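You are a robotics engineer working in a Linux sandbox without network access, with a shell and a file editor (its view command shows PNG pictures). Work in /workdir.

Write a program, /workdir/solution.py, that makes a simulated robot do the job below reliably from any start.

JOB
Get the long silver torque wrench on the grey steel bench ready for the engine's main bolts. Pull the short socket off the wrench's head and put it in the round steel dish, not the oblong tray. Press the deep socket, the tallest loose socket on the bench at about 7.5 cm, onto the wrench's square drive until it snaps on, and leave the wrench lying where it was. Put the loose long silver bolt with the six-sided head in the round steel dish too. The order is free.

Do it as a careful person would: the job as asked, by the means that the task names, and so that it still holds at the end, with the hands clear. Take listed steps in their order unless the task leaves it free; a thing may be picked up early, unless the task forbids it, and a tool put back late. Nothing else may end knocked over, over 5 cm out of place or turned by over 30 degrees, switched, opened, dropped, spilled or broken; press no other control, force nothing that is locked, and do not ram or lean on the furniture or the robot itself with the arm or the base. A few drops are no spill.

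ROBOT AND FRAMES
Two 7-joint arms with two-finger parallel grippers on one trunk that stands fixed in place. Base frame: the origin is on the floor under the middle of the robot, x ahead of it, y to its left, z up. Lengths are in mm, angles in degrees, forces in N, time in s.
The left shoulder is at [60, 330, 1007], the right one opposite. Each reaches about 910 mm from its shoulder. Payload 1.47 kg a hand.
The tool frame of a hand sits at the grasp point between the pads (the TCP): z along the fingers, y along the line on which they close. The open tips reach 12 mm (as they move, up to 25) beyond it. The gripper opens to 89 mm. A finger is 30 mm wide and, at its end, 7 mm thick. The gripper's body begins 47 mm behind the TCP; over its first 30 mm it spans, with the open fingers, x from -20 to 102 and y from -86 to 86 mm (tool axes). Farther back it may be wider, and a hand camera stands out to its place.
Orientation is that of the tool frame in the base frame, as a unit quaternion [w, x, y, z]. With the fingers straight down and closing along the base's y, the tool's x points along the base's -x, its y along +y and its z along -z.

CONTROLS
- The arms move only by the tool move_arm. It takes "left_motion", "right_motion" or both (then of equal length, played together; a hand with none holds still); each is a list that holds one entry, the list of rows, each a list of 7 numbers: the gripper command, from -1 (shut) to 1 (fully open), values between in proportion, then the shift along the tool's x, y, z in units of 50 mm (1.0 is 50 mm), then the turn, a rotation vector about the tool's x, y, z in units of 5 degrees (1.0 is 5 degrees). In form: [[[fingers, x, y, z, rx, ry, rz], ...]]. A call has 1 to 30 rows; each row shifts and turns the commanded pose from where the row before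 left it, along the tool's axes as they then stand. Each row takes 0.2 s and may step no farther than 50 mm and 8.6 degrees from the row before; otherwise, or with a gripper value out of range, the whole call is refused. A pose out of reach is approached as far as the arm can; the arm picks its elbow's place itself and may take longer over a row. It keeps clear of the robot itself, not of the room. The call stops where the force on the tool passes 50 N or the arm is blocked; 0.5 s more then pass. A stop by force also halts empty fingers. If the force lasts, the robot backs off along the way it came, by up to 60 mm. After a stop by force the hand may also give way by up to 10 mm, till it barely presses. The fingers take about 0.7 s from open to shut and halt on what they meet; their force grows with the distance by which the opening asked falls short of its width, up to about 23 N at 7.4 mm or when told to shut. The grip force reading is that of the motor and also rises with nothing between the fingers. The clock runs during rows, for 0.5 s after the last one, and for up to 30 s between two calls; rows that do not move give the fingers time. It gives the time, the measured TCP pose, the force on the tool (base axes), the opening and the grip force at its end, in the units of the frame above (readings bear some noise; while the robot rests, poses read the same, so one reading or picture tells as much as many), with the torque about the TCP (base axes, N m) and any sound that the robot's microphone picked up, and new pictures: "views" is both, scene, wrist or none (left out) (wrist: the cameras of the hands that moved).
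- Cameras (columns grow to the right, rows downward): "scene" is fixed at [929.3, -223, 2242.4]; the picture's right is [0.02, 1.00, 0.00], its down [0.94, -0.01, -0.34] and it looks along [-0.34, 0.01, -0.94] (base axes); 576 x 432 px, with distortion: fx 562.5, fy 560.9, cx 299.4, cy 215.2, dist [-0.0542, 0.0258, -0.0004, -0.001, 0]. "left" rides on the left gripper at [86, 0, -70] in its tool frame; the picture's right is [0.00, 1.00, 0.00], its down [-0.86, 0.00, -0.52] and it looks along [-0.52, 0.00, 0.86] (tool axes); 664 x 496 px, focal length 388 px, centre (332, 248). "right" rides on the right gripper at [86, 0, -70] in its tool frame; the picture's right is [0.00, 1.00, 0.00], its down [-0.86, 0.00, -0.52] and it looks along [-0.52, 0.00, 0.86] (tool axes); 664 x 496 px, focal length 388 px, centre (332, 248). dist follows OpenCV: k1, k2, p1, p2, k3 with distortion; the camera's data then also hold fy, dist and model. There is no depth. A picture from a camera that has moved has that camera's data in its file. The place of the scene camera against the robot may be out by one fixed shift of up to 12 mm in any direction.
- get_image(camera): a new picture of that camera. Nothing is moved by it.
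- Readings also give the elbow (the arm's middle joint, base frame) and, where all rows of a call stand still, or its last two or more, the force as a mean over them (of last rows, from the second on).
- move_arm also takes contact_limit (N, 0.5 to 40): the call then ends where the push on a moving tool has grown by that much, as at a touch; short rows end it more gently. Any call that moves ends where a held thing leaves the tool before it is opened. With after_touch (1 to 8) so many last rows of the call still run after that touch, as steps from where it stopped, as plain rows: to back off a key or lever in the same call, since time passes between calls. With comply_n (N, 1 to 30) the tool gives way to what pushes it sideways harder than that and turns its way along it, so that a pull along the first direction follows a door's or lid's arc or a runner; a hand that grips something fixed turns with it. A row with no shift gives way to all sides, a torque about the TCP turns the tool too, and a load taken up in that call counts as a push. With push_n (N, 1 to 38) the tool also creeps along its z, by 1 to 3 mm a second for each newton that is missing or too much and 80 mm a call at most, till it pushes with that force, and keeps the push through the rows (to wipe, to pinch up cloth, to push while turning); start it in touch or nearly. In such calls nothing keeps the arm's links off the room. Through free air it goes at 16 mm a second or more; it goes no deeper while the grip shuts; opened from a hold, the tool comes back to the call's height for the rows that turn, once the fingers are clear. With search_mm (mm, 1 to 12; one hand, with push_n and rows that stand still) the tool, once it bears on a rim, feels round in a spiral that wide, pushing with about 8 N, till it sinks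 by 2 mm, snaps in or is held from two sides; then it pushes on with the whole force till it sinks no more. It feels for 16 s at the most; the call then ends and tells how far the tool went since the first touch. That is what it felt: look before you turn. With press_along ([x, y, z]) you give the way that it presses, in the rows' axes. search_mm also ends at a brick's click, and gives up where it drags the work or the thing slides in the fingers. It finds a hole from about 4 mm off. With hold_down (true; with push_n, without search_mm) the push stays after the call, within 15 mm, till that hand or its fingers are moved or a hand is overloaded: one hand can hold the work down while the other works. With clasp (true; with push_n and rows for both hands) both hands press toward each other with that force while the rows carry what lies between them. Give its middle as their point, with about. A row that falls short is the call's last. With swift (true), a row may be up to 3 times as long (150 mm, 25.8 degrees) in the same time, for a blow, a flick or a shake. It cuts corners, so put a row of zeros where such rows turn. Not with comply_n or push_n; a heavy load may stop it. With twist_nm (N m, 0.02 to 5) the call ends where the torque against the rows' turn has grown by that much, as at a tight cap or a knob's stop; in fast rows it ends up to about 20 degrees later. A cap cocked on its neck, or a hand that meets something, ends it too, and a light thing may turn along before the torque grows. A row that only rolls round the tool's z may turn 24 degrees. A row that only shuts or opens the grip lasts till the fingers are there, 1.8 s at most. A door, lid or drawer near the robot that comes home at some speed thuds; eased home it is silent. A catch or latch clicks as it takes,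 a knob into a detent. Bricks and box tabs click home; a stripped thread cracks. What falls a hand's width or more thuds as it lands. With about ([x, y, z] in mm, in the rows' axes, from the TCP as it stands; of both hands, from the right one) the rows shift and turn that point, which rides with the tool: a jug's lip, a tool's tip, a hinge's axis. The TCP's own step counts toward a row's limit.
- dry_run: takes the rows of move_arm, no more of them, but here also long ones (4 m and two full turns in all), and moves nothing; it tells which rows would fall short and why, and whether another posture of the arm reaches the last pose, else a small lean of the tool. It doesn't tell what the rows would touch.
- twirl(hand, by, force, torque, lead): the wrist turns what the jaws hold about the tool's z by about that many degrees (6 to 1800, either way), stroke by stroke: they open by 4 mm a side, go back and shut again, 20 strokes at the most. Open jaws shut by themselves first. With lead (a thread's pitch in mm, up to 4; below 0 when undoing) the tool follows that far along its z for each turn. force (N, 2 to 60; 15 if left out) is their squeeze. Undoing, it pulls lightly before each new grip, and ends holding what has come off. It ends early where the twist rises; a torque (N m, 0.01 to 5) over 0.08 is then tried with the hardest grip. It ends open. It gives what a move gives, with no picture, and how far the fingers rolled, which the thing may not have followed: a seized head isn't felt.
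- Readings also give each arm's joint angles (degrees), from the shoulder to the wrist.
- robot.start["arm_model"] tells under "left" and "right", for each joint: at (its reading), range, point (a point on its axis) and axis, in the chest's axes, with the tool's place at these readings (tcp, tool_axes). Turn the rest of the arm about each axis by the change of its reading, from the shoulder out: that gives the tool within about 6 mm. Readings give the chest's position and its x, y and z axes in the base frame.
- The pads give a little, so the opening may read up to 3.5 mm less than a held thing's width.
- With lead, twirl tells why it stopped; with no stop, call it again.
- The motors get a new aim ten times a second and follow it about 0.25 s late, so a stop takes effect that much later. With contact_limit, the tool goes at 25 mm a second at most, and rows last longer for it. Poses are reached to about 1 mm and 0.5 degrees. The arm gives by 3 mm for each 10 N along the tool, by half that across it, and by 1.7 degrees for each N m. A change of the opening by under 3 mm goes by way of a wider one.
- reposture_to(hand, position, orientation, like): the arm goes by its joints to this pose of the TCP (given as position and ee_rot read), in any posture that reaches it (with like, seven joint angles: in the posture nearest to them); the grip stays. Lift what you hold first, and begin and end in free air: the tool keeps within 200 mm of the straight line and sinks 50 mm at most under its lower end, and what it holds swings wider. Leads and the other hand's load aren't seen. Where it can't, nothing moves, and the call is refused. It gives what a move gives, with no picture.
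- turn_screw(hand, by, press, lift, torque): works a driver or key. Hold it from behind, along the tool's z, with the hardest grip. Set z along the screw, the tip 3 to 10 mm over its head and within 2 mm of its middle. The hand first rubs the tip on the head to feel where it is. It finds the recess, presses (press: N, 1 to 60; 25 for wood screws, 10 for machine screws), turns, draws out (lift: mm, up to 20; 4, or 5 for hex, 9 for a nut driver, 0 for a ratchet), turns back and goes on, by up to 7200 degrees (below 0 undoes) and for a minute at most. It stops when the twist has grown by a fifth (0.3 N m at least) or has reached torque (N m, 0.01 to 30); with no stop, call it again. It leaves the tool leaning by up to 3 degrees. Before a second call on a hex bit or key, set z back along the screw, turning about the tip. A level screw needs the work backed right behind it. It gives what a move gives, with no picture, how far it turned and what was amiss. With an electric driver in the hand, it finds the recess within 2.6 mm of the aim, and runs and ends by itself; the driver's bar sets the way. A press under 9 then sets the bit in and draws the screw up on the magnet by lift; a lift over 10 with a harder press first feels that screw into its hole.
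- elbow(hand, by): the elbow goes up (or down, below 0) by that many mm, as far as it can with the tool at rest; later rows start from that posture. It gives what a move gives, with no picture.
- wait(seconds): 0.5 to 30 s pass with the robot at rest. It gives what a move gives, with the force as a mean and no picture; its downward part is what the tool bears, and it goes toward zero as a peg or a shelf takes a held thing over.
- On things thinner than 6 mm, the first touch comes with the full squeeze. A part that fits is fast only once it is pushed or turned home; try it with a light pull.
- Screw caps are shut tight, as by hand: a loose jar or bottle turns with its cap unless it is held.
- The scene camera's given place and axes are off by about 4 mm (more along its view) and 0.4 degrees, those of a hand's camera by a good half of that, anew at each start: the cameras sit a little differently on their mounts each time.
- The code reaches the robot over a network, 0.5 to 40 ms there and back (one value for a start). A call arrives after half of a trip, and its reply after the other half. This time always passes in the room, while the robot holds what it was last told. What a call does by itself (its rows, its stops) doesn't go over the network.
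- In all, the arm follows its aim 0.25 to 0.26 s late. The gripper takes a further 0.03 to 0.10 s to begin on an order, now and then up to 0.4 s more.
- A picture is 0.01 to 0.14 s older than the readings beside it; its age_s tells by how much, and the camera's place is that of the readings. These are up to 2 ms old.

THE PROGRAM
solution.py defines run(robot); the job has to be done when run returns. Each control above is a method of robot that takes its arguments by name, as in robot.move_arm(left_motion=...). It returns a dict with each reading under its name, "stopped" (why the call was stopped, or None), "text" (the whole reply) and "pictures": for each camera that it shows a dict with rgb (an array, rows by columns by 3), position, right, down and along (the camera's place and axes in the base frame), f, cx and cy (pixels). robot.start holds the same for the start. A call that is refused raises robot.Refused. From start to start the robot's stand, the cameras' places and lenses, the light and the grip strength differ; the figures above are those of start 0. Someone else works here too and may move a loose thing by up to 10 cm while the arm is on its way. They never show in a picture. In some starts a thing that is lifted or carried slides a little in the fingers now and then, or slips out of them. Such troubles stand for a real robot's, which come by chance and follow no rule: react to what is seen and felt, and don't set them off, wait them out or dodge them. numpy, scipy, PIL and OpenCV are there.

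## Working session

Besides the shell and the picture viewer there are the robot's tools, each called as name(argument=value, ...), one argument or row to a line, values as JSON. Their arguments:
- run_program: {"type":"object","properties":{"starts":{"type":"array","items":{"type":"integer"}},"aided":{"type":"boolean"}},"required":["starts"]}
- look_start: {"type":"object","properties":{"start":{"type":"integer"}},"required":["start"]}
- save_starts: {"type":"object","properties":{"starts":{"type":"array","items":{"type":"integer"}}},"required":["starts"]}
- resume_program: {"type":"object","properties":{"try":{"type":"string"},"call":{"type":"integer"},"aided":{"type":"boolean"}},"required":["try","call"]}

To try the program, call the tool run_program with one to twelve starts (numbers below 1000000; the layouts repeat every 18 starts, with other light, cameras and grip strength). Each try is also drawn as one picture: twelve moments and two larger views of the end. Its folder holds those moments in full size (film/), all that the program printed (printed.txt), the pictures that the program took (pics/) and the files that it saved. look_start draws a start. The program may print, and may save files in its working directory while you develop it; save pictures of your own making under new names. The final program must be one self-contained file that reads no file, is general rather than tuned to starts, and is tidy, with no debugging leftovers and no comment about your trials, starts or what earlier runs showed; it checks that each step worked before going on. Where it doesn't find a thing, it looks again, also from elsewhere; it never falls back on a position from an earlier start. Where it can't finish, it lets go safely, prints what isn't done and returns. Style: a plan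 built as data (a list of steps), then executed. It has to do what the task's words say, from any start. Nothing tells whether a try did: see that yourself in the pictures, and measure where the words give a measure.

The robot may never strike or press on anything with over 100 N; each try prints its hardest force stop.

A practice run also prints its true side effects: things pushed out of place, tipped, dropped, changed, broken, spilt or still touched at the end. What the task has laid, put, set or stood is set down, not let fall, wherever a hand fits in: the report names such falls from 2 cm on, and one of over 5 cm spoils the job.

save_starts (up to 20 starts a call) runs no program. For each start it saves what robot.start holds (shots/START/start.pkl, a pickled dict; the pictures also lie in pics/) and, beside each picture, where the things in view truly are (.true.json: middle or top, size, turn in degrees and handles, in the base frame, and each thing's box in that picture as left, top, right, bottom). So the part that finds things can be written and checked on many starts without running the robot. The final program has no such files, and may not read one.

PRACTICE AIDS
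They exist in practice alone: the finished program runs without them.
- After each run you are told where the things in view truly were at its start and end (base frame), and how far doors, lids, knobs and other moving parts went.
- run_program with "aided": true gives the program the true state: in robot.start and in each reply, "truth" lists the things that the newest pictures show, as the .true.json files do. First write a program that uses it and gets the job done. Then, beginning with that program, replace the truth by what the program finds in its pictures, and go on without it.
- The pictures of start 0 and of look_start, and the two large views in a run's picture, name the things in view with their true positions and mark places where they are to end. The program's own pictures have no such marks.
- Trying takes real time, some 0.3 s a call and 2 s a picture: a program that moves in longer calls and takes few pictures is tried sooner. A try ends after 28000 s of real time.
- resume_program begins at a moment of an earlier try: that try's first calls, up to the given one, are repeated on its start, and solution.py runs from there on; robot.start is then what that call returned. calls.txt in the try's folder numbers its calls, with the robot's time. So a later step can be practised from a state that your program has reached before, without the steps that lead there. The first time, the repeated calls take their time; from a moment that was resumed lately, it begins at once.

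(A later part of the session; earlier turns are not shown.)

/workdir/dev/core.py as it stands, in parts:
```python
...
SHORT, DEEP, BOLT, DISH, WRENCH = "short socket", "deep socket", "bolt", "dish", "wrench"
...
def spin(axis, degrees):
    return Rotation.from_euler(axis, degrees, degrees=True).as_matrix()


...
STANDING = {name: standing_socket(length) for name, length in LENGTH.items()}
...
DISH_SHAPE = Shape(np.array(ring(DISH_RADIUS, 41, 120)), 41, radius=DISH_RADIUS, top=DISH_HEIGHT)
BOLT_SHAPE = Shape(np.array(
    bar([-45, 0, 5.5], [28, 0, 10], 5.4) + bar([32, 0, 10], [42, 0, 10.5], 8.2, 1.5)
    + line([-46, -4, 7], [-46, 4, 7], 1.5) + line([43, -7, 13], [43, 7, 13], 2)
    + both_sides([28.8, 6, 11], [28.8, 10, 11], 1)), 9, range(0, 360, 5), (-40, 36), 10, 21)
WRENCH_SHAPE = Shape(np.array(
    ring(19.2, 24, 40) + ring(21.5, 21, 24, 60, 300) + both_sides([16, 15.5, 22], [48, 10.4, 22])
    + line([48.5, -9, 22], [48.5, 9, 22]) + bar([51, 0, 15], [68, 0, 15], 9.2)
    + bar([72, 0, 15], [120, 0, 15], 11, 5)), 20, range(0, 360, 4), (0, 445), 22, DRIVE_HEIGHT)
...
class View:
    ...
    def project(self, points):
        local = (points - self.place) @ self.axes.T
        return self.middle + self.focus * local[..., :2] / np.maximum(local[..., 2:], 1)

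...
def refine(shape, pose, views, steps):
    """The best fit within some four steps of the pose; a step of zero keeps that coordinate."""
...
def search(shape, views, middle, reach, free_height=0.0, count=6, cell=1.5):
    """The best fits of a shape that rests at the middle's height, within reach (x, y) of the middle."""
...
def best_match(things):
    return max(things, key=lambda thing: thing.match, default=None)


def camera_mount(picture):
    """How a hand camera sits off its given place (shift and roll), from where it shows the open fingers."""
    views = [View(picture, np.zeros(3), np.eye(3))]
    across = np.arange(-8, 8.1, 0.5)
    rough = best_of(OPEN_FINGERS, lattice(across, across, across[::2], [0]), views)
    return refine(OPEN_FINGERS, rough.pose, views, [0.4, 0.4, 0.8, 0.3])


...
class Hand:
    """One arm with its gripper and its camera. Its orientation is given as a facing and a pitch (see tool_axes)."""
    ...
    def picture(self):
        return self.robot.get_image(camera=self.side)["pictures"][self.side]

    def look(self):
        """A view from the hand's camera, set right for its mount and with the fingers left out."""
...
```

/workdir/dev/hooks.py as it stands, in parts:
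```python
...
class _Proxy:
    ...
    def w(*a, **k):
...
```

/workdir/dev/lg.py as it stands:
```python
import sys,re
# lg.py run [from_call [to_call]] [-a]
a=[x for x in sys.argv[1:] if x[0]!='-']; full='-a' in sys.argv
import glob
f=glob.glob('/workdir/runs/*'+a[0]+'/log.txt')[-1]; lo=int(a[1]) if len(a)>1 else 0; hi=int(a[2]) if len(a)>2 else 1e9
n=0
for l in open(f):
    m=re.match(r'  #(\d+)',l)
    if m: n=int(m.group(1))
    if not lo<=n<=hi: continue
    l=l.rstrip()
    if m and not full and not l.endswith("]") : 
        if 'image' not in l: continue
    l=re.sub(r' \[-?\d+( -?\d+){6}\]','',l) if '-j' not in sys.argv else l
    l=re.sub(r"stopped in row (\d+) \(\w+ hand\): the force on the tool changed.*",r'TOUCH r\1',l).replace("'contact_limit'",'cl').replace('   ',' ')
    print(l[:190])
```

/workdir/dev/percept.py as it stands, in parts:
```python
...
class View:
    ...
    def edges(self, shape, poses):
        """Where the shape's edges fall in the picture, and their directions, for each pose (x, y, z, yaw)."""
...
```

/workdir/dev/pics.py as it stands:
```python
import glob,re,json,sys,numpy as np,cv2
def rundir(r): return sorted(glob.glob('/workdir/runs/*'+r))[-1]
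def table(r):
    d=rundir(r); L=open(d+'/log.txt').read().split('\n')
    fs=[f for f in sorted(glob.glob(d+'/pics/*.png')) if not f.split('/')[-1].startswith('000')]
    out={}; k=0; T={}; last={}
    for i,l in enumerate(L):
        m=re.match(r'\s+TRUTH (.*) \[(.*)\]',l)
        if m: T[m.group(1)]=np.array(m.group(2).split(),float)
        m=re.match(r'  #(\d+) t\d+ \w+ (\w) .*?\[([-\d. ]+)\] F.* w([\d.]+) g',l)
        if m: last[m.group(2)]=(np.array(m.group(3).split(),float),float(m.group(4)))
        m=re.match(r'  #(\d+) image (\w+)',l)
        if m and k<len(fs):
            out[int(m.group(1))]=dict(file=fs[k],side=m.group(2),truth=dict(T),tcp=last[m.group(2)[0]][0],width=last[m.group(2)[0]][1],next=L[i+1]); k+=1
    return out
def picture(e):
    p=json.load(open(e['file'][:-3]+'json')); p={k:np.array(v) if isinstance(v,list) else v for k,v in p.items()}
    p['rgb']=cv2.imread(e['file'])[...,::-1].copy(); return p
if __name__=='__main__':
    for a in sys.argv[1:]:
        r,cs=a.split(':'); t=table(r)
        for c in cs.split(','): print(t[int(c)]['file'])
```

```bash
cd /workdir; python3 dev/lg.py 012_start1 0 125 -a | cut -c1-170 | head -190
```

```text
  TRUTH torque wrench [660 -253 818 -90 0]
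  TRUTH spare main bolt [569 362 808 0 86]
  TRUTH steel parts dish [559 -315 821 -90 0]
  TRUTH deep socket [570 -180 837 -90 0]
  TRUTH socket [660 -100 845 -90 0]
> survey
  #1 t3 repo l n0  [459.5 420.1 1097.0] F[-0.6 0.7 0.0] w88.9 g0
  #2 t6 repo r n0  [460.1 -419.9 1097.3] F[1.0 -0.6 0.0] w88.7 g0
  #3 t7 move r n4  [523.8 -439.8 1117.4] F[0.4 -0.2 0.1] w88.7 g0
  #4 image right
  #5 t11 move r n6  [541.4 -289.6 1116.6] F[0.1 0.4 -0.3] w88.7 g0
  #6 image right
  #7 t13 move r n6  [522.8 -140.6 1115.9] F[-0.4 0.5 0.1] w88.7 g0
  #8 image right
  #9 t14 repo r n0  [459.9 -419.9 1096.9] F[-1.1 -0.7 -0.4] w88.7 g0
  #10 t16 move l n4  [522.7 439.0 1117.8] F[0.6 -0.0 0.4] w88.9 g0
  #11 image left
  #12 t20 move l n6  [543.4 290.8 1116.0] F[0.1 -0.4 -0.5] w88.9 g0
  #13 image left
  #14 t21 move l n6  [521.4 138.7 1117.7] F[0.1 -0.4 0.1] w88.9 g0
  #15 image left
   best dish0 [559.8 -316.4 799.1 0.0] 0.63 | next dish0 [573.1 -309.9 840.4 0.0] 0.29
   best wrench0 [662.0 -100.9 799.1 270.1] 0.62 | next wrench0 [660.1 -124.0 799.1 267.6] 0.35
 = spot wrench wrench0 [662.0 -100.9 799.1 270.1] 0.62
   best deep socket0 [571.4 -181.8 799.1 0.0] 0.67 | next deep socket1 [791.8 -719.2 799.1 180.4] 0.35
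 = spot deep socket deep socket0 [571.4 -181.8 799.1 0.0] 0.67
   best bolt0 [568.4 360.4 799.1 270.9] 0.72 | next bolt0 [792.5 504.8 799.1 100.4] 0.58
 = spot bolt bolt0 [568.4 360.4 799.1 270.9] 0.72
 = bench 799.125 dish0 [559.8 -316.4 799.1 0.0] 0.63 ? [-3.3 3.3 1.2 0.1] 0.87 ? [-2.2 -2.2 4.7 -0.1] 0.87
> inspect_drive
> locate wrench
  #16 t45 repo l n0  [460.0 420.1 1096.9] F[-0.6 0.6 -0.6] w88.9 g0
  #17 t48 move r n12  [629.4 -115.3 965.5] F[0.2 0.1 0.1] w88.7 g0
  #18 image right
   best wrench0 [660.8 -100.5 799.1 269.3] 0.76 | next wrench0 [646.9 -190.2 799.1 100.6] 0.31
 = spot wrench wrench0 [660.8 -100.5 799.1 269.3] 0.76
  #19 t50 move r n4  [623.9 -165.5 963.8] F[-0.0 -0.1 0.2] w88.7 g0
  #20 image right
 = on drive short socket short socket0 [660.6 -100.9 824.1 269.3] 0.68
> pull_off
  #21 t54 move r n18  [658.3 -230.7 929.9] F[0.4 0.1 -0.2] w0.0 g19
  #22 t56 move r n4  [659.0 -230.3 863.2] F[0.1 0.3 -0.1] w0.0 g19
  TRUTH steel parts dish [576 -341 821 -91 0]
  #23 t58 move r n7 {cl: 4.0} [660.2 -231.0 849.9] F[-0.2 -0.2 1.2] w0.0 g22 ["TOUCH r6
  #24 t59 move r n6 {'push_n': 30.0, 'hold_down': True} [662.9 -231.0 849.7] F[-7.7 -1.5 21.4] w0.0 g22
  TRUTH torque wrench [663 -253 818 -91 0]
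  TRUTH socket [664 -100 844 -91 0]
  #25 t62 repo l n0  [599.7 -57.3 986.0] F[0.2 -0.5 0.3] w88.9 g0
  #26 t64 move l n5  [658.1 -97.5 915.0] F[0.1 -0.1 -0.5] w49.0 g0
  #27 image left
   best short socket0 [663.9 -99.4 824.4 0.0] 0.77 | next None
  #28 t65 move l n3  [659.5 -96.3 895.5] F[-0.1 -0.1 -0.3] w49.0 g0
  #29 t68 move l n10 {cl: 4.0} [661.5 -97.3 855.6] F[0.3 -0.1 0.4] w49.0 g0
  #30 t69 move l n1  [661.5 -97.5 855.4] F[0.0 -0.6 0.1] w25.4 g28
  TRUTH socket [665 -100 845 -91 0]
  #31 t71 move l n7  [663.1 -97.6 855.5] F[1.9 -1.1 -17.6] w25.4 g28
  TRUTH torque wrench [664 -253 818 -91 1]
  TRUTH socket [666 -100 845 -91 1]
  #32 t73 move l n7  [661.4 -97.2 875.9] F[-0.2 -0.0 -1.2] w25.4 g29 ['heard: pop']
  TRUTH torque wrench [664 -253 818 -91 0]
  TRUTH socket [664 -99 865 -91 1]
 = free_spot [590. 40.  799.9]
> carry
  #33 t74 move l n3  [660.4 -97.3 884.3] F[-0.0 0.3 -0.3] w25.4 g28
  TRUTH socket [663 -99 873 -91 1]
  #34 t77 move l n10  [591.0 39.7 883.6] F[-0.0 0.1 -1.0] w25.4 g28
  TRUTH socket [594 38 873 -91 1]
> set_down
  #35 t80 move l n17 {cl: 3} [590.5 40.6 831.4] F[-1.5 0.4 -0.8] w25.4 g28 ["TOUCH r16
  TRUTH socket [593 38 820 -91 1]
  #36 t81 move l n1  [590.7 39.4 831.3] F[0.2 -0.0 -0.1] w40.7 g0
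  TRUTH socket [594 38 820 -91 0]
  #37 t83 move l n6  [589.8 40.4 890.9] F[-0.7 0.4 -0.1] w40.7 g0
  #38 t84 move l n4  [590.1 39.9 968.3] F[0.5 -0.1 0.6] w40.7 g0
  #39 t86 repo l n0  [459.6 419.9 1097.0] F[0.5 -0.1 0.2] w40.7 g0
  #40 t89 move r n10  [661.0 -230.2 898.1] F[-0.4 0.5 -0.6] w0.0 g20
 = bench 799.9
> inspect_drive
> locate wrench
  #41 t90 move r n4  [661.1 -230.5 939.4] F[-0.2 0.1 0.3] w0.0 g20
  #42 t95 move r n19  [625.1 -114.6 965.8] F[0.3 0.1 0.2] w88.7 g0
  #43 image right
   best wrench0 [667.1 -100.5 799.9 268.4] 0.78 | next wrench0 [657.1 -220.4 799.9 82.1] 0.39
 = spot wrench wrench0 [667.1 -100.5 799.9 268.4] 0.78
  #44 t97 move r n4  [629.8 -167.1 965.3] F[0.1 -0.5 0.4] w88.7 g0
  #45 image right
 = on drive None None
> press_on
> locate deep socket
  #46 t99 move r n5  [535.1 -190.2 964.1] F[-0.5 -0.4 -0.3] w88.7 g0
  #47 image right
   best deep socket0 [570.7 -180.8 799.9 0.0] 0.75 | next deep socket1 [493.7 -138.8 799.9 271.1] 0.44
 = spot deep socket deep socket0 [570.7 -180.8 799.9 0.0] 0.75
> pick_up deep socket
  #48 t101 move r n7  [570.6 -180.9 914.2] F[-0.2 -0.1 -0.1] w47.3 g0
  #49 image right
 = still_there deep socket deep socket0 [571.0 -180.6 799.9 0.0] 0.61
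  #50 t105 move r n14 {cl: 4.0} [570.4 -181.1 860.6] F[-0.1 -0.6 0.2] w47.3 g0
  #51 t106 move r n1  [570.2 -180.7 860.9] F[-0.2 0.1 0.6] w24.6 g28
  TRUTH deep socket [570 -181 838 -90 0]
> carry
  #52 t107 move r n6  [571.9 -182.8 915.6] F[-0.3 -0.3 -0.0] w0.0 g23
  TRUTH deep socket [574 -184 838 -92 3]
  #53 t108 move r n9  [575.0 -178.4 914.9] F[-0.3 0.0 -0.4] w0.0 g23 ['stopped in row 2 (right hand): the held thing left the tool; the commanded pose is now the measured
  TRUTH deep socket [573 -185 838 -92 1]
! carry: the right hand stopped in row 2 (right hand): the held thing left the tool; the commanded pose is now the measured one
! press_on: the right hand stopped in row 2 (right hand): the held thing left the tool; the commanded pose is now the measured one
> clear_hands
  #54 t109 move r n1  [575.9 -179.8 915.6] F[-0.2 -0.0 0.1] w0.0 g23
  TRUTH deep socket [573 -185 837 -92 0]
  #55 t110 move r n4  [575.4 -181.8 971.3] F[-0.2 -0.1 0.2] w0.0 g23
  #56 t113 repo r n0  [460.8 -420.1 1096.7] F[0.2 0.1 -0.1] w0.0 g23
 = bench 799.9
> press_on
> locate deep socket
  #57 t116 move r n9  [540.5 -189.5 964.8] F[0.2 0.1 -0.1] w88.8 g0
  #58 image right
   best deep socket0 [573.1 -186.0 799.9 0.0] 0.73 | next deep socket1 [607.1 -289.6 813.9 353.3] 0.32
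 = spot deep socket deep socket0 [573.1 -186.0 799.9 0.0] 0.73
> pick_up deep socket
  #59 t118 move r n7  [572.5 -185.2 916.2] F[-0.2 0.0 -0.1] w47.3 g0
  #60 t119 move r n3  [572.5 -186.5 914.9] F[0.5 0.0 -0.1] w47.3 g0
  #61 image right
 = still_there deep socket deep socket0 [573.5 -185.5 799.9 0.0] 0.58
  #62 t123 move r n14 {cl: 4.0} [573.4 -185.2 860.0] F[-0.3 0.2 0.0] w47.3 g0
  #63 t124 move r n1  [573.4 -185.7 860.2] F[0.0 0.6 0.2] w24.3 g28
  TRUTH deep socket [573 -186 838 -92 0]
> carry
  #64 t126 move r n6  [572.8 -186.0 913.8] F[-0.4 -0.2 0.3] w0.2 g22 ['stopped in row 6 (right hand): the held thing left the tool; the commanded pose is now the measured
  TRUTH deep socket [573 -187 837 -92 0]
! carry: the right hand stopped in row 6 (right hand): the held thing left the tool; the commanded pose is now the measured one
! press_on: the right hand stopped in row 6 (right hand): the held thing left the tool; the commanded pose is now the measured one
> clear_hands
  #65 t127 move r n1  [572.8 -186.0 913.8] F[0.3 0.1 -0.1] w0.2 g23
  #66 t128 move r n4  [573.0 -185.8 970.1] F[-0.3 -0.4 0.6] w0.2 g23
  #67 t130 repo r n0  [459.7 -420.8 1096.9] F[-1.3 -0.6 0.2] w0.2 g23
 = bench 799.9
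> press_on
> locate deep socket
  #68 t132 move r n9  [535.5 -195.7 965.6] F[0.5 0.3 -0.2] w88.8 g0
  #69 image right
   best deep socket0 [573.9 -187.3 799.9 0.0] 0.74 | next deep socket1 [494.0 -141.5 799.9 271.3] 0.47
 = spot deep socket deep socket0 [573.9 -187.3 799.9 0.0] 0.74
> pick_up deep socket
  #70 t135 move r n7  [575.3 -187.2 915.5] F[0.1 0.0 -0.1] w47.2 g0
  #71 t136 move r n3  [574.1 -188.0 914.7] F[-0.0 0.1 -0.1] w47.2 g0
  #72 image right
 = still_there deep socket deep socket0 [574.1 -187.0 799.9 0.0] 0.61
  #73 t139 move r n14 {cl: 4.0} [574.9 -188.8 859.7] F[0.4 -0.1 -0.2] w47.2 g0
  #74 t140 move r n1  [574.9 -188.0 860.4] F[-0.4 0.7 0.9] w24.3 g28
  TRUTH deep socket [574 -188 838 -91 0]
> carry
  #75 t142 move r n6  [575.1 -187.7 914.0] F[-0.2 0.1 -1.1] w24.3 g28
  TRUTH deep socket [574 -188 891 -91 1]
  #76 t144 move r n9  [667.7 -99.0 914.5] F[0.3 0.1 -1.2] w24.3 g28
  TRUTH deep socket [667 -99 892 -108 1]
  #77 image right
 = still_there wrench wrench0 [667.8 -101.1 799.9 268.5] 0.58
  #78 t146 move r n3  [667.9 -101.1 905.5] F[0.1 0.3 -1.3] w24.3 g28
  TRUTH deep socket [667 -101 883 -108 0]
  #79 t147 move r n3  [666.7 -100.3 905.1] F[-0.1 -0.3 -1.1] w24.3 g28
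  TRUTH deep socket [666 -100 882 -108 1]
  #80 t148 move r n8 {cl: 4.0} [666.1 -101.3 897.1] F[-0.1 0.0 -0.6] w24.3 g27 ["TOUCH r5
  TRUTH deep socket [665 -102 874 -108 0]
  #81 t153 move r n6 {'push_n': 25.0, 'search_mm': 5} [668.4 -99.4 884.6] F[-1.7 -2.0 7.0] w24.3 g27 ['the right tool went since the first touch: [2.6, 1.9, -12.4]', 'hea
  TRUTH torque wrench [665 -252 818 -91 0]
  TRUTH deep socket [668 -99 862 -108 0]
  #82 t155 move r n4  [668.2 -99.4 884.6] F[0.9 0.8 -5.8] w24.3 g29
  TRUTH deep socket [667 -99 862 -108 0]
  #83 t156 move r n2  [668.2 -99.4 884.6] F[-0.6 -0.2 -4.1] w24.3 g28
  #84 t156 move r n1  [668.8 -99.3 885.5] F[-0.3 -0.2 -1.0] w40.1 g0
  #85 t158 move r n6  [669.4 -99.6 943.9] F[-0.4 0.2 0.0] w40.1 g0
> inspect_drive
> locate wrench
  #86 t160 move r n8  [631.4 -113.7 965.9] F[-0.4 0.2 0.0] w88.7 g0
  #87 image right
   best wrench0 [667.5 -100.7 799.9 268.6] 0.74 | next wrench0 [660.2 -220.5 799.9 84.6] 0.35
 = spot wrench wrench0 [667.5 -100.7 799.9 268.6] 0.74
  #88 t162 move r n4  [629.3 -164.2 966.3] F[0.1 -0.3 -0.1] w88.7 g0
  #89 image right
 = on drive deep socket deep socket0 [668.1 -99.3 821.9 268.6] 0.69
> locate short socket
  #90 t165 move r n7  [561.8 16.6 964.8] F[-0.2 0.2 -0.1] w88.7 g0
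  #91 image right
   best short socket0 [594.7 37.2 799.9 0.0] 0.69 | next short socket1 [492.4 32.8 799.9 268.6] 0.46
 = spot short socket short socket0 [594.7 37.2 799.9 0.0] 0.69
 = still_there dish None
> stow short socket
> pick_up short socket
  #92 t167 move r n7  [594.1 39.3 885.0] F[-0.2 -0.2 -0.2] w47.7 g0
```

```bash
cd /workdir; python3 dev/lg.py 012_start1 92 140 -a | cut -c1-170 | head -60; for s in 4 7 10 11 13; do echo == $s; grep -n "TRUTH steel" runs/012_start$s/log.txt | head -8; done; cat runs/012_start1/printed.txt | tail -20
```

```text
  #92 t167 move r n7  [594.1 39.3 885.0] F[-0.2 -0.2 -0.2] w47.7 g0
  #93 t168 move r n3  [594.8 36.6 885.2] F[-0.3 -0.0 -0.1] w47.7 g0
  #94 image right
 = still_there short socket short socket0 [594.9 37.8 799.9 0.0] 0.58
  #95 t172 move r n15 {cl: 4.0} [595.8 35.4 828.0] F[-0.1 -0.5 -0.9] w47.7 g0
  #96 t173 move r n1  [595.7 35.5 828.5] F[-0.4 -0.1 0.6] w25.2 g28
  TRUTH socket [595 35 820 -91 1]
> carry
  #97 t175 move r n6  [595.1 35.8 880.7] F[-0.1 0.1 -0.5] w25.9 g28
  TRUTH socket [595 35 849 -90 2]
  #98 t179 move r n20  [594.6 -315.8 884.5] F[-0.1 0.1 -0.9] w25.9 g28
  TRUTH steel parts dish [567 -397 821 -97 0]
  TRUTH socket [594 -316 852 -123 3]
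  #99 image right
 = still_there dish None
! stow: the dish is not under the hand
> clear_hands
  #100 t180 move r n1  [594.6 -315.5 884.5] F[0.2 0.1 -0.9] w25.9 g28
 = free_spot [590. 40.  799.9]
> carry
  #101 t181 move r n3  [594.5 -315.3 883.0] F[0.2 0.1 -1.0] w25.9 g28
  TRUTH socket [594 -316 851 -123 2]
  #102 t186 move r n20  [589.2 39.6 884.3] F[0.2 0.3 -0.8] w25.9 g28
  TRUTH socket [589 39 852 -123 2]
> set_down
  #103 t188 move r n18 {cl: 3} [590.0 39.5 852.4] F[-0.3 -0.3 -0.2] w25.9 g28 ["TOUCH r10
  TRUTH socket [590 39 820 -123 2]
! set_down: the short socket met something on its way down
! clear_hands: the short socket met something on its way down
Traceback (most recent call last):
  File "solution.py", line 813, in carry_out
  step.act(job, *step.subject)
  ~~~~~~~~^^^^^^^^^^^^^^^^^^^^
  File "solution.py", line 866, in w
  try: r = fn(*a, **k)
     ~~^^^^^^^^^
  File "solution.py", line 771, in stow
  raise Setback("the dish is not under the hand")
<run_path>.Setback: the dish is not under the hand

During handling of the above exception, another exception occurred:

Traceback (most recent call last):
  File "solution.py", line 889, in run
  try: _run(_Proxy(robot))
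   ~~~~^^^^^^^^^^^^^^^
  File "solution.py", line 822, in run
  undone = [step.text for step in PLAN if not carry_out(job, step)]
                ~~~~~~~~~^^^^^^^^^^^
  File "solution.py", line 816, in carry_out
  job.clear_hands()
  ~~~~~~~~~~~~~~~^^
  File "solution.py", line 866, in w
  try: r = fn(*a, **k)
     ~~^^^^^^^^^
  File "solution.py", line 781, in clear_hands
  self.put_aside()
  ~~~~~~~~~~~~~~^^
  File "solution.py", line 654, in put_aside
  self.set_down(self.bench)
== 4
3:      TRUTH steel parts dish [559 -315 821 -90 0]
148:      TRUTH steel parts dish [537 -378 821 -110 0]
151:      TRUTH steel parts dish [535 -380 821 -110 0]
161:      TRUTH steel parts dish [535 -381 821 -110 0]
== 7
3:      TRUTH steel parts dish [559 -315 821 -90 0]
== 10
3:      TRUTH steel parts dish [559 -365 821 -90 0]
243:      TRUTH steel parts dish [559 -365 821 -89 0]
== 11
3:      TRUTH steel parts dish [559 -315 821 -90 0]
== 13
3:      TRUTH steel parts dish [559 -365 821 -90 0]
Setback in 'put the short socket in the dish': the dish is not under the hand
 in carry_out
    job.clear_hands()
    ~~~~~~~~~~~~~~~^^
  File "solution.py", line 866, in w
    try: r = fn(*a, **k)
             ~~^^^^^^^^^
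  File "solution.py", line 781, in clear_hands
    self.put_aside()
    ~~~~~~~~~~~~~~^^
  File "solution.py", line 654, in put_aside
    self.set_down(self.bench)
    ~~~~~~~~~~~~~^^^^^^^^^^^^
  File "solution.py", line 866, in w
    try: r = fn(*a, **k)
             ~~^^^^^^^^^
  File "solution.py", line 648, in set_down
    raise Setback(f"the {name} met something on its way down")
<run_path>.Setback: the short socket met something on its way down
```

```bash
cd /workdir; cat > dev/views.py <<'E'
import sys; sys.path.insert(0,'/workdir/dev')
import core, pics, numpy as np
from core import *
class FR:
    def __init__(s): s.start={}
_m={}
def view(run,call,T=None):
    T=T or pics.table(run); e=T[call]
    key=(run,e['side'])
    if key not in _m:
        first=min(c for c in T if T[c]['side']==e['side'])
        _m[key]=camera_mount(pics.picture(T[first]))
    h=Hand(FR(),e['side']); h.mount=_m[key]; h.mount.match=0.9
    h.reading={e['side']+'_grip_width':e['width']}
    h.picture=lambda: pics.picture(e)
    return h.look()
def draw(run,call,things,out,T=None,zoom=2,box=None):
    T=T or pics.table(run); v=view(run,call,T); im=pics.picture(T[call])['rgb'][...,::-1].copy()
    im=cv2.resize(im,None,fx=zoom,fy=zoom,interpolation=cv2.INTER_CUBIC); P=[]
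    for t in things:
        R=spin('z',t.pose[3]); p=t.shape.edges[:,:3]@R.T+t.pose[:3]; w=t.shape.edges[:,3:6]@R.T
        a=np.cross(w,p-v.place); p=p+a/np.linalg.norm(a,axis=1)[:,None]*t.shape.edges[:,6:]
        q=(v.project(p)+0.5)*zoom; P.append(q)
        for x in q: cv2.circle(im,(int(x[0]),int(x[1])),1,(0,0,255),-1)
    if box:
        c=np.vstack(P).mean(0).astype(int); im=cv2.getRectSubPix(im,(box,box),(float(c[0]),float(c[1])))
    if out: cv2.imwrite(out,im)
    return im
E
cat > dev/t_h.py <<'E'
from views import *
import time
for s in (1,4,7,10,11,13):
    run='012_start%d'%s; T=pics.table(run); cs=sorted(T)
    V=[view(run,c,T) for c in cs[:6]]; tr=T[cs[0]]['truth']
    out=[]
    for z0 in (788,812):
        t=time.time(); w=best_match(search(WRENCH_SHAPE,V,np.array([630,0,z0]),(230,720),16,4)); out.append('%s %.2f %.1fs'%(np.round(w.pose,1),w.match,time.time()-t))
    print(s,*out)
    for name,sh,key in ((DISH,DISH_SHAPE,'steel parts dish'),(DEEP,STANDING[DEEP],'deep socket'),(BOLT,BOLT_SHAPE,'spare main bolt')):
        c=tr[key]; r=[]
        for z in range(784,817,4):
            r.append(refine(sh,np.array([c[0],c[1]-(2 if name==BOLT else 0),z,270 if name==BOLT else 0.]),V,[1.5,1.5,0,1 if name==BOLT else 0]).match)
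        print('   ',name,np.round(r,2))
    V2=[view(run,c,T) for c in cs[6:8]]
    w2=refine(WRENCH_SHAPE,w.pose,V2,[1.5,1.5,3,0.7]); print('    close',np.round(w2.pose,1),'%.2f'%w2.match)
E
cd dev; python3 t_h.py
```

```text
1 [ 661.8 -101.2  800.5  269.9] 0.63 7.5s [ 661.9 -101.8  801.5  269.7] 0.63 7.4s
    dish [0.52 0.55 0.58 0.57 0.62 0.59 0.46 0.41 0.39]
    deep socket [0.44 0.5  0.55 0.62 0.67 0.58 0.51 0.43 0.35]
    bolt [0.57 0.58 0.61 0.66 0.74 0.77 0.74 0.67 0.61]
    close [ 661.1 -100.8  803.   269.6] 0.75
4 [ 659.8 -101.8  800.5  269.3] 0.58 5.9s [ 659.8 -101.8  800.5  269.3] 0.58 7.1s
    dish [0.57 0.62 0.64 0.63 0.55 0.57 0.49 0.42 0.35]
    deep socket [0.39 0.46 0.55 0.64 0.63 0.63 0.53 0.45 0.37]
    bolt [0.58 0.6  0.63 0.65 0.73 0.77 0.73 0.68 0.6 ]
    close [ 659.9 -101.4  797.1  269.3] 0.72
7 [661.2 -96.6 800.5 269.1] 0.58 7.3s [660.8 -98.9 805.  268.4] 0.63 7.7s
    dish [0.56 0.63 0.64 0.6  0.64 0.58 0.47 0.41 0.38]
    deep socket [0.42 0.42 0.54 0.61 0.63 0.61 0.54 0.49 0.41]
    bolt [0.6  0.62 0.65 0.7  0.78 0.8  0.74 0.67 0.59]
    close [660.4 -99.4 806.1 270. ] 0.75
10 [ 662.2 -148.8  803.   268. ] 0.54 7.6s [ 660.2 -149.4  805.5  269.3] 0.57 7.7s
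    dish [0.59 0.64 0.69 0.65 0.59 0.56 0.43 0.38 0.34]
    deep socket [0.41 0.47 0.55 0.58 0.61 0.56 0.48 0.41 0.34]
    bolt [0.58 0.59 0.61 0.65 0.7  0.74 0.72 0.67 0.59]
    close [ 658.9 -150.9  806.2  270.5] 0.59
11 [ 661.  -100.2  802.   269.7] 0.61 8.2s [ 661.  -101.2  803.5  269.5] 0.62 7.4s
    dish [0.54 0.6  0.63 0.6  0.59 0.55 0.41 0.35 0.33]
    deep socket [0.42 0.44 0.53 0.63 0.64 0.61 0.53 0.46 0.37]
    bolt [0.58 0.59 0.62 0.66 0.72 0.75 0.7  0.66 0.59]
    close [661.  -99.8 800.5 269.6] 0.67
13 [ 661.2 -150.   802.5  268.8] 0.63 7.4s [ 660.6 -149.9  802.5  269.1] 0.64 7.5s
    dish [0.58 0.63 0.67 0.65 0.67 0.64 0.52 0.41 0.39]
    deep socket [0.51 0.58 0.66 0.7  0.74 0.66 0.55 0.48 0.38]
    bolt [0.59 0.62 0.66 0.7  0.75 0.77 0.75 0.68 0.61]
    close [ 660.6 -149.9  805.5  269.7] 0.75
```

```bash
cd /workdir/dev; python3 - <<'E'
import pics,numpy as np
for r in ('012_start10','012_start7'):
    T=pics.table(r)
    for c,e in T.items():
        d=e['truth']['deep socket']
        if abs(d[4])>45 and np.hypot(*(e['tcp'][:2]-d[:2]))<200: print(r,c,e['side'],e['tcp'].round(),d,e['next'][:90])
E
ls ../runs/004_start0 | head -40
```

```text
012_start10 125 right [ 590. -367.  878.] [ 541. -256.  813.  -40.   90.]    = still_there dish dish0 [553.5 -365.0 792.7 0.0] 0.70
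012_start10 131 right [ 554. -365.  959.] [ 541. -256.  813.  -40.   90.]      best short socket0 [590.4 -365.9 806.7 0.0] 0.80 | next short socket1 [474.7 -305.1 7
calls.txt
film
film.png
pics
printed.txt
solution.py
v00_left_above.pkl
v01_right_hold.pkl
v02_left_pre.pkl
v03_left_held.pkl
v04_scene_.pkl
v05_left_pulled.pkl
v06_right_pulled.pkl
v07_left_set.pkl
v08_right_drive.pkl
v09_right_deep.pkl
v10_right_deep2.pkl
v11_right_deepheld.pkl
v12_right_overdrive.pkl
v13_right_touch.pkl
v14_right_pressed.pkl
v15_right_end.pkl
```

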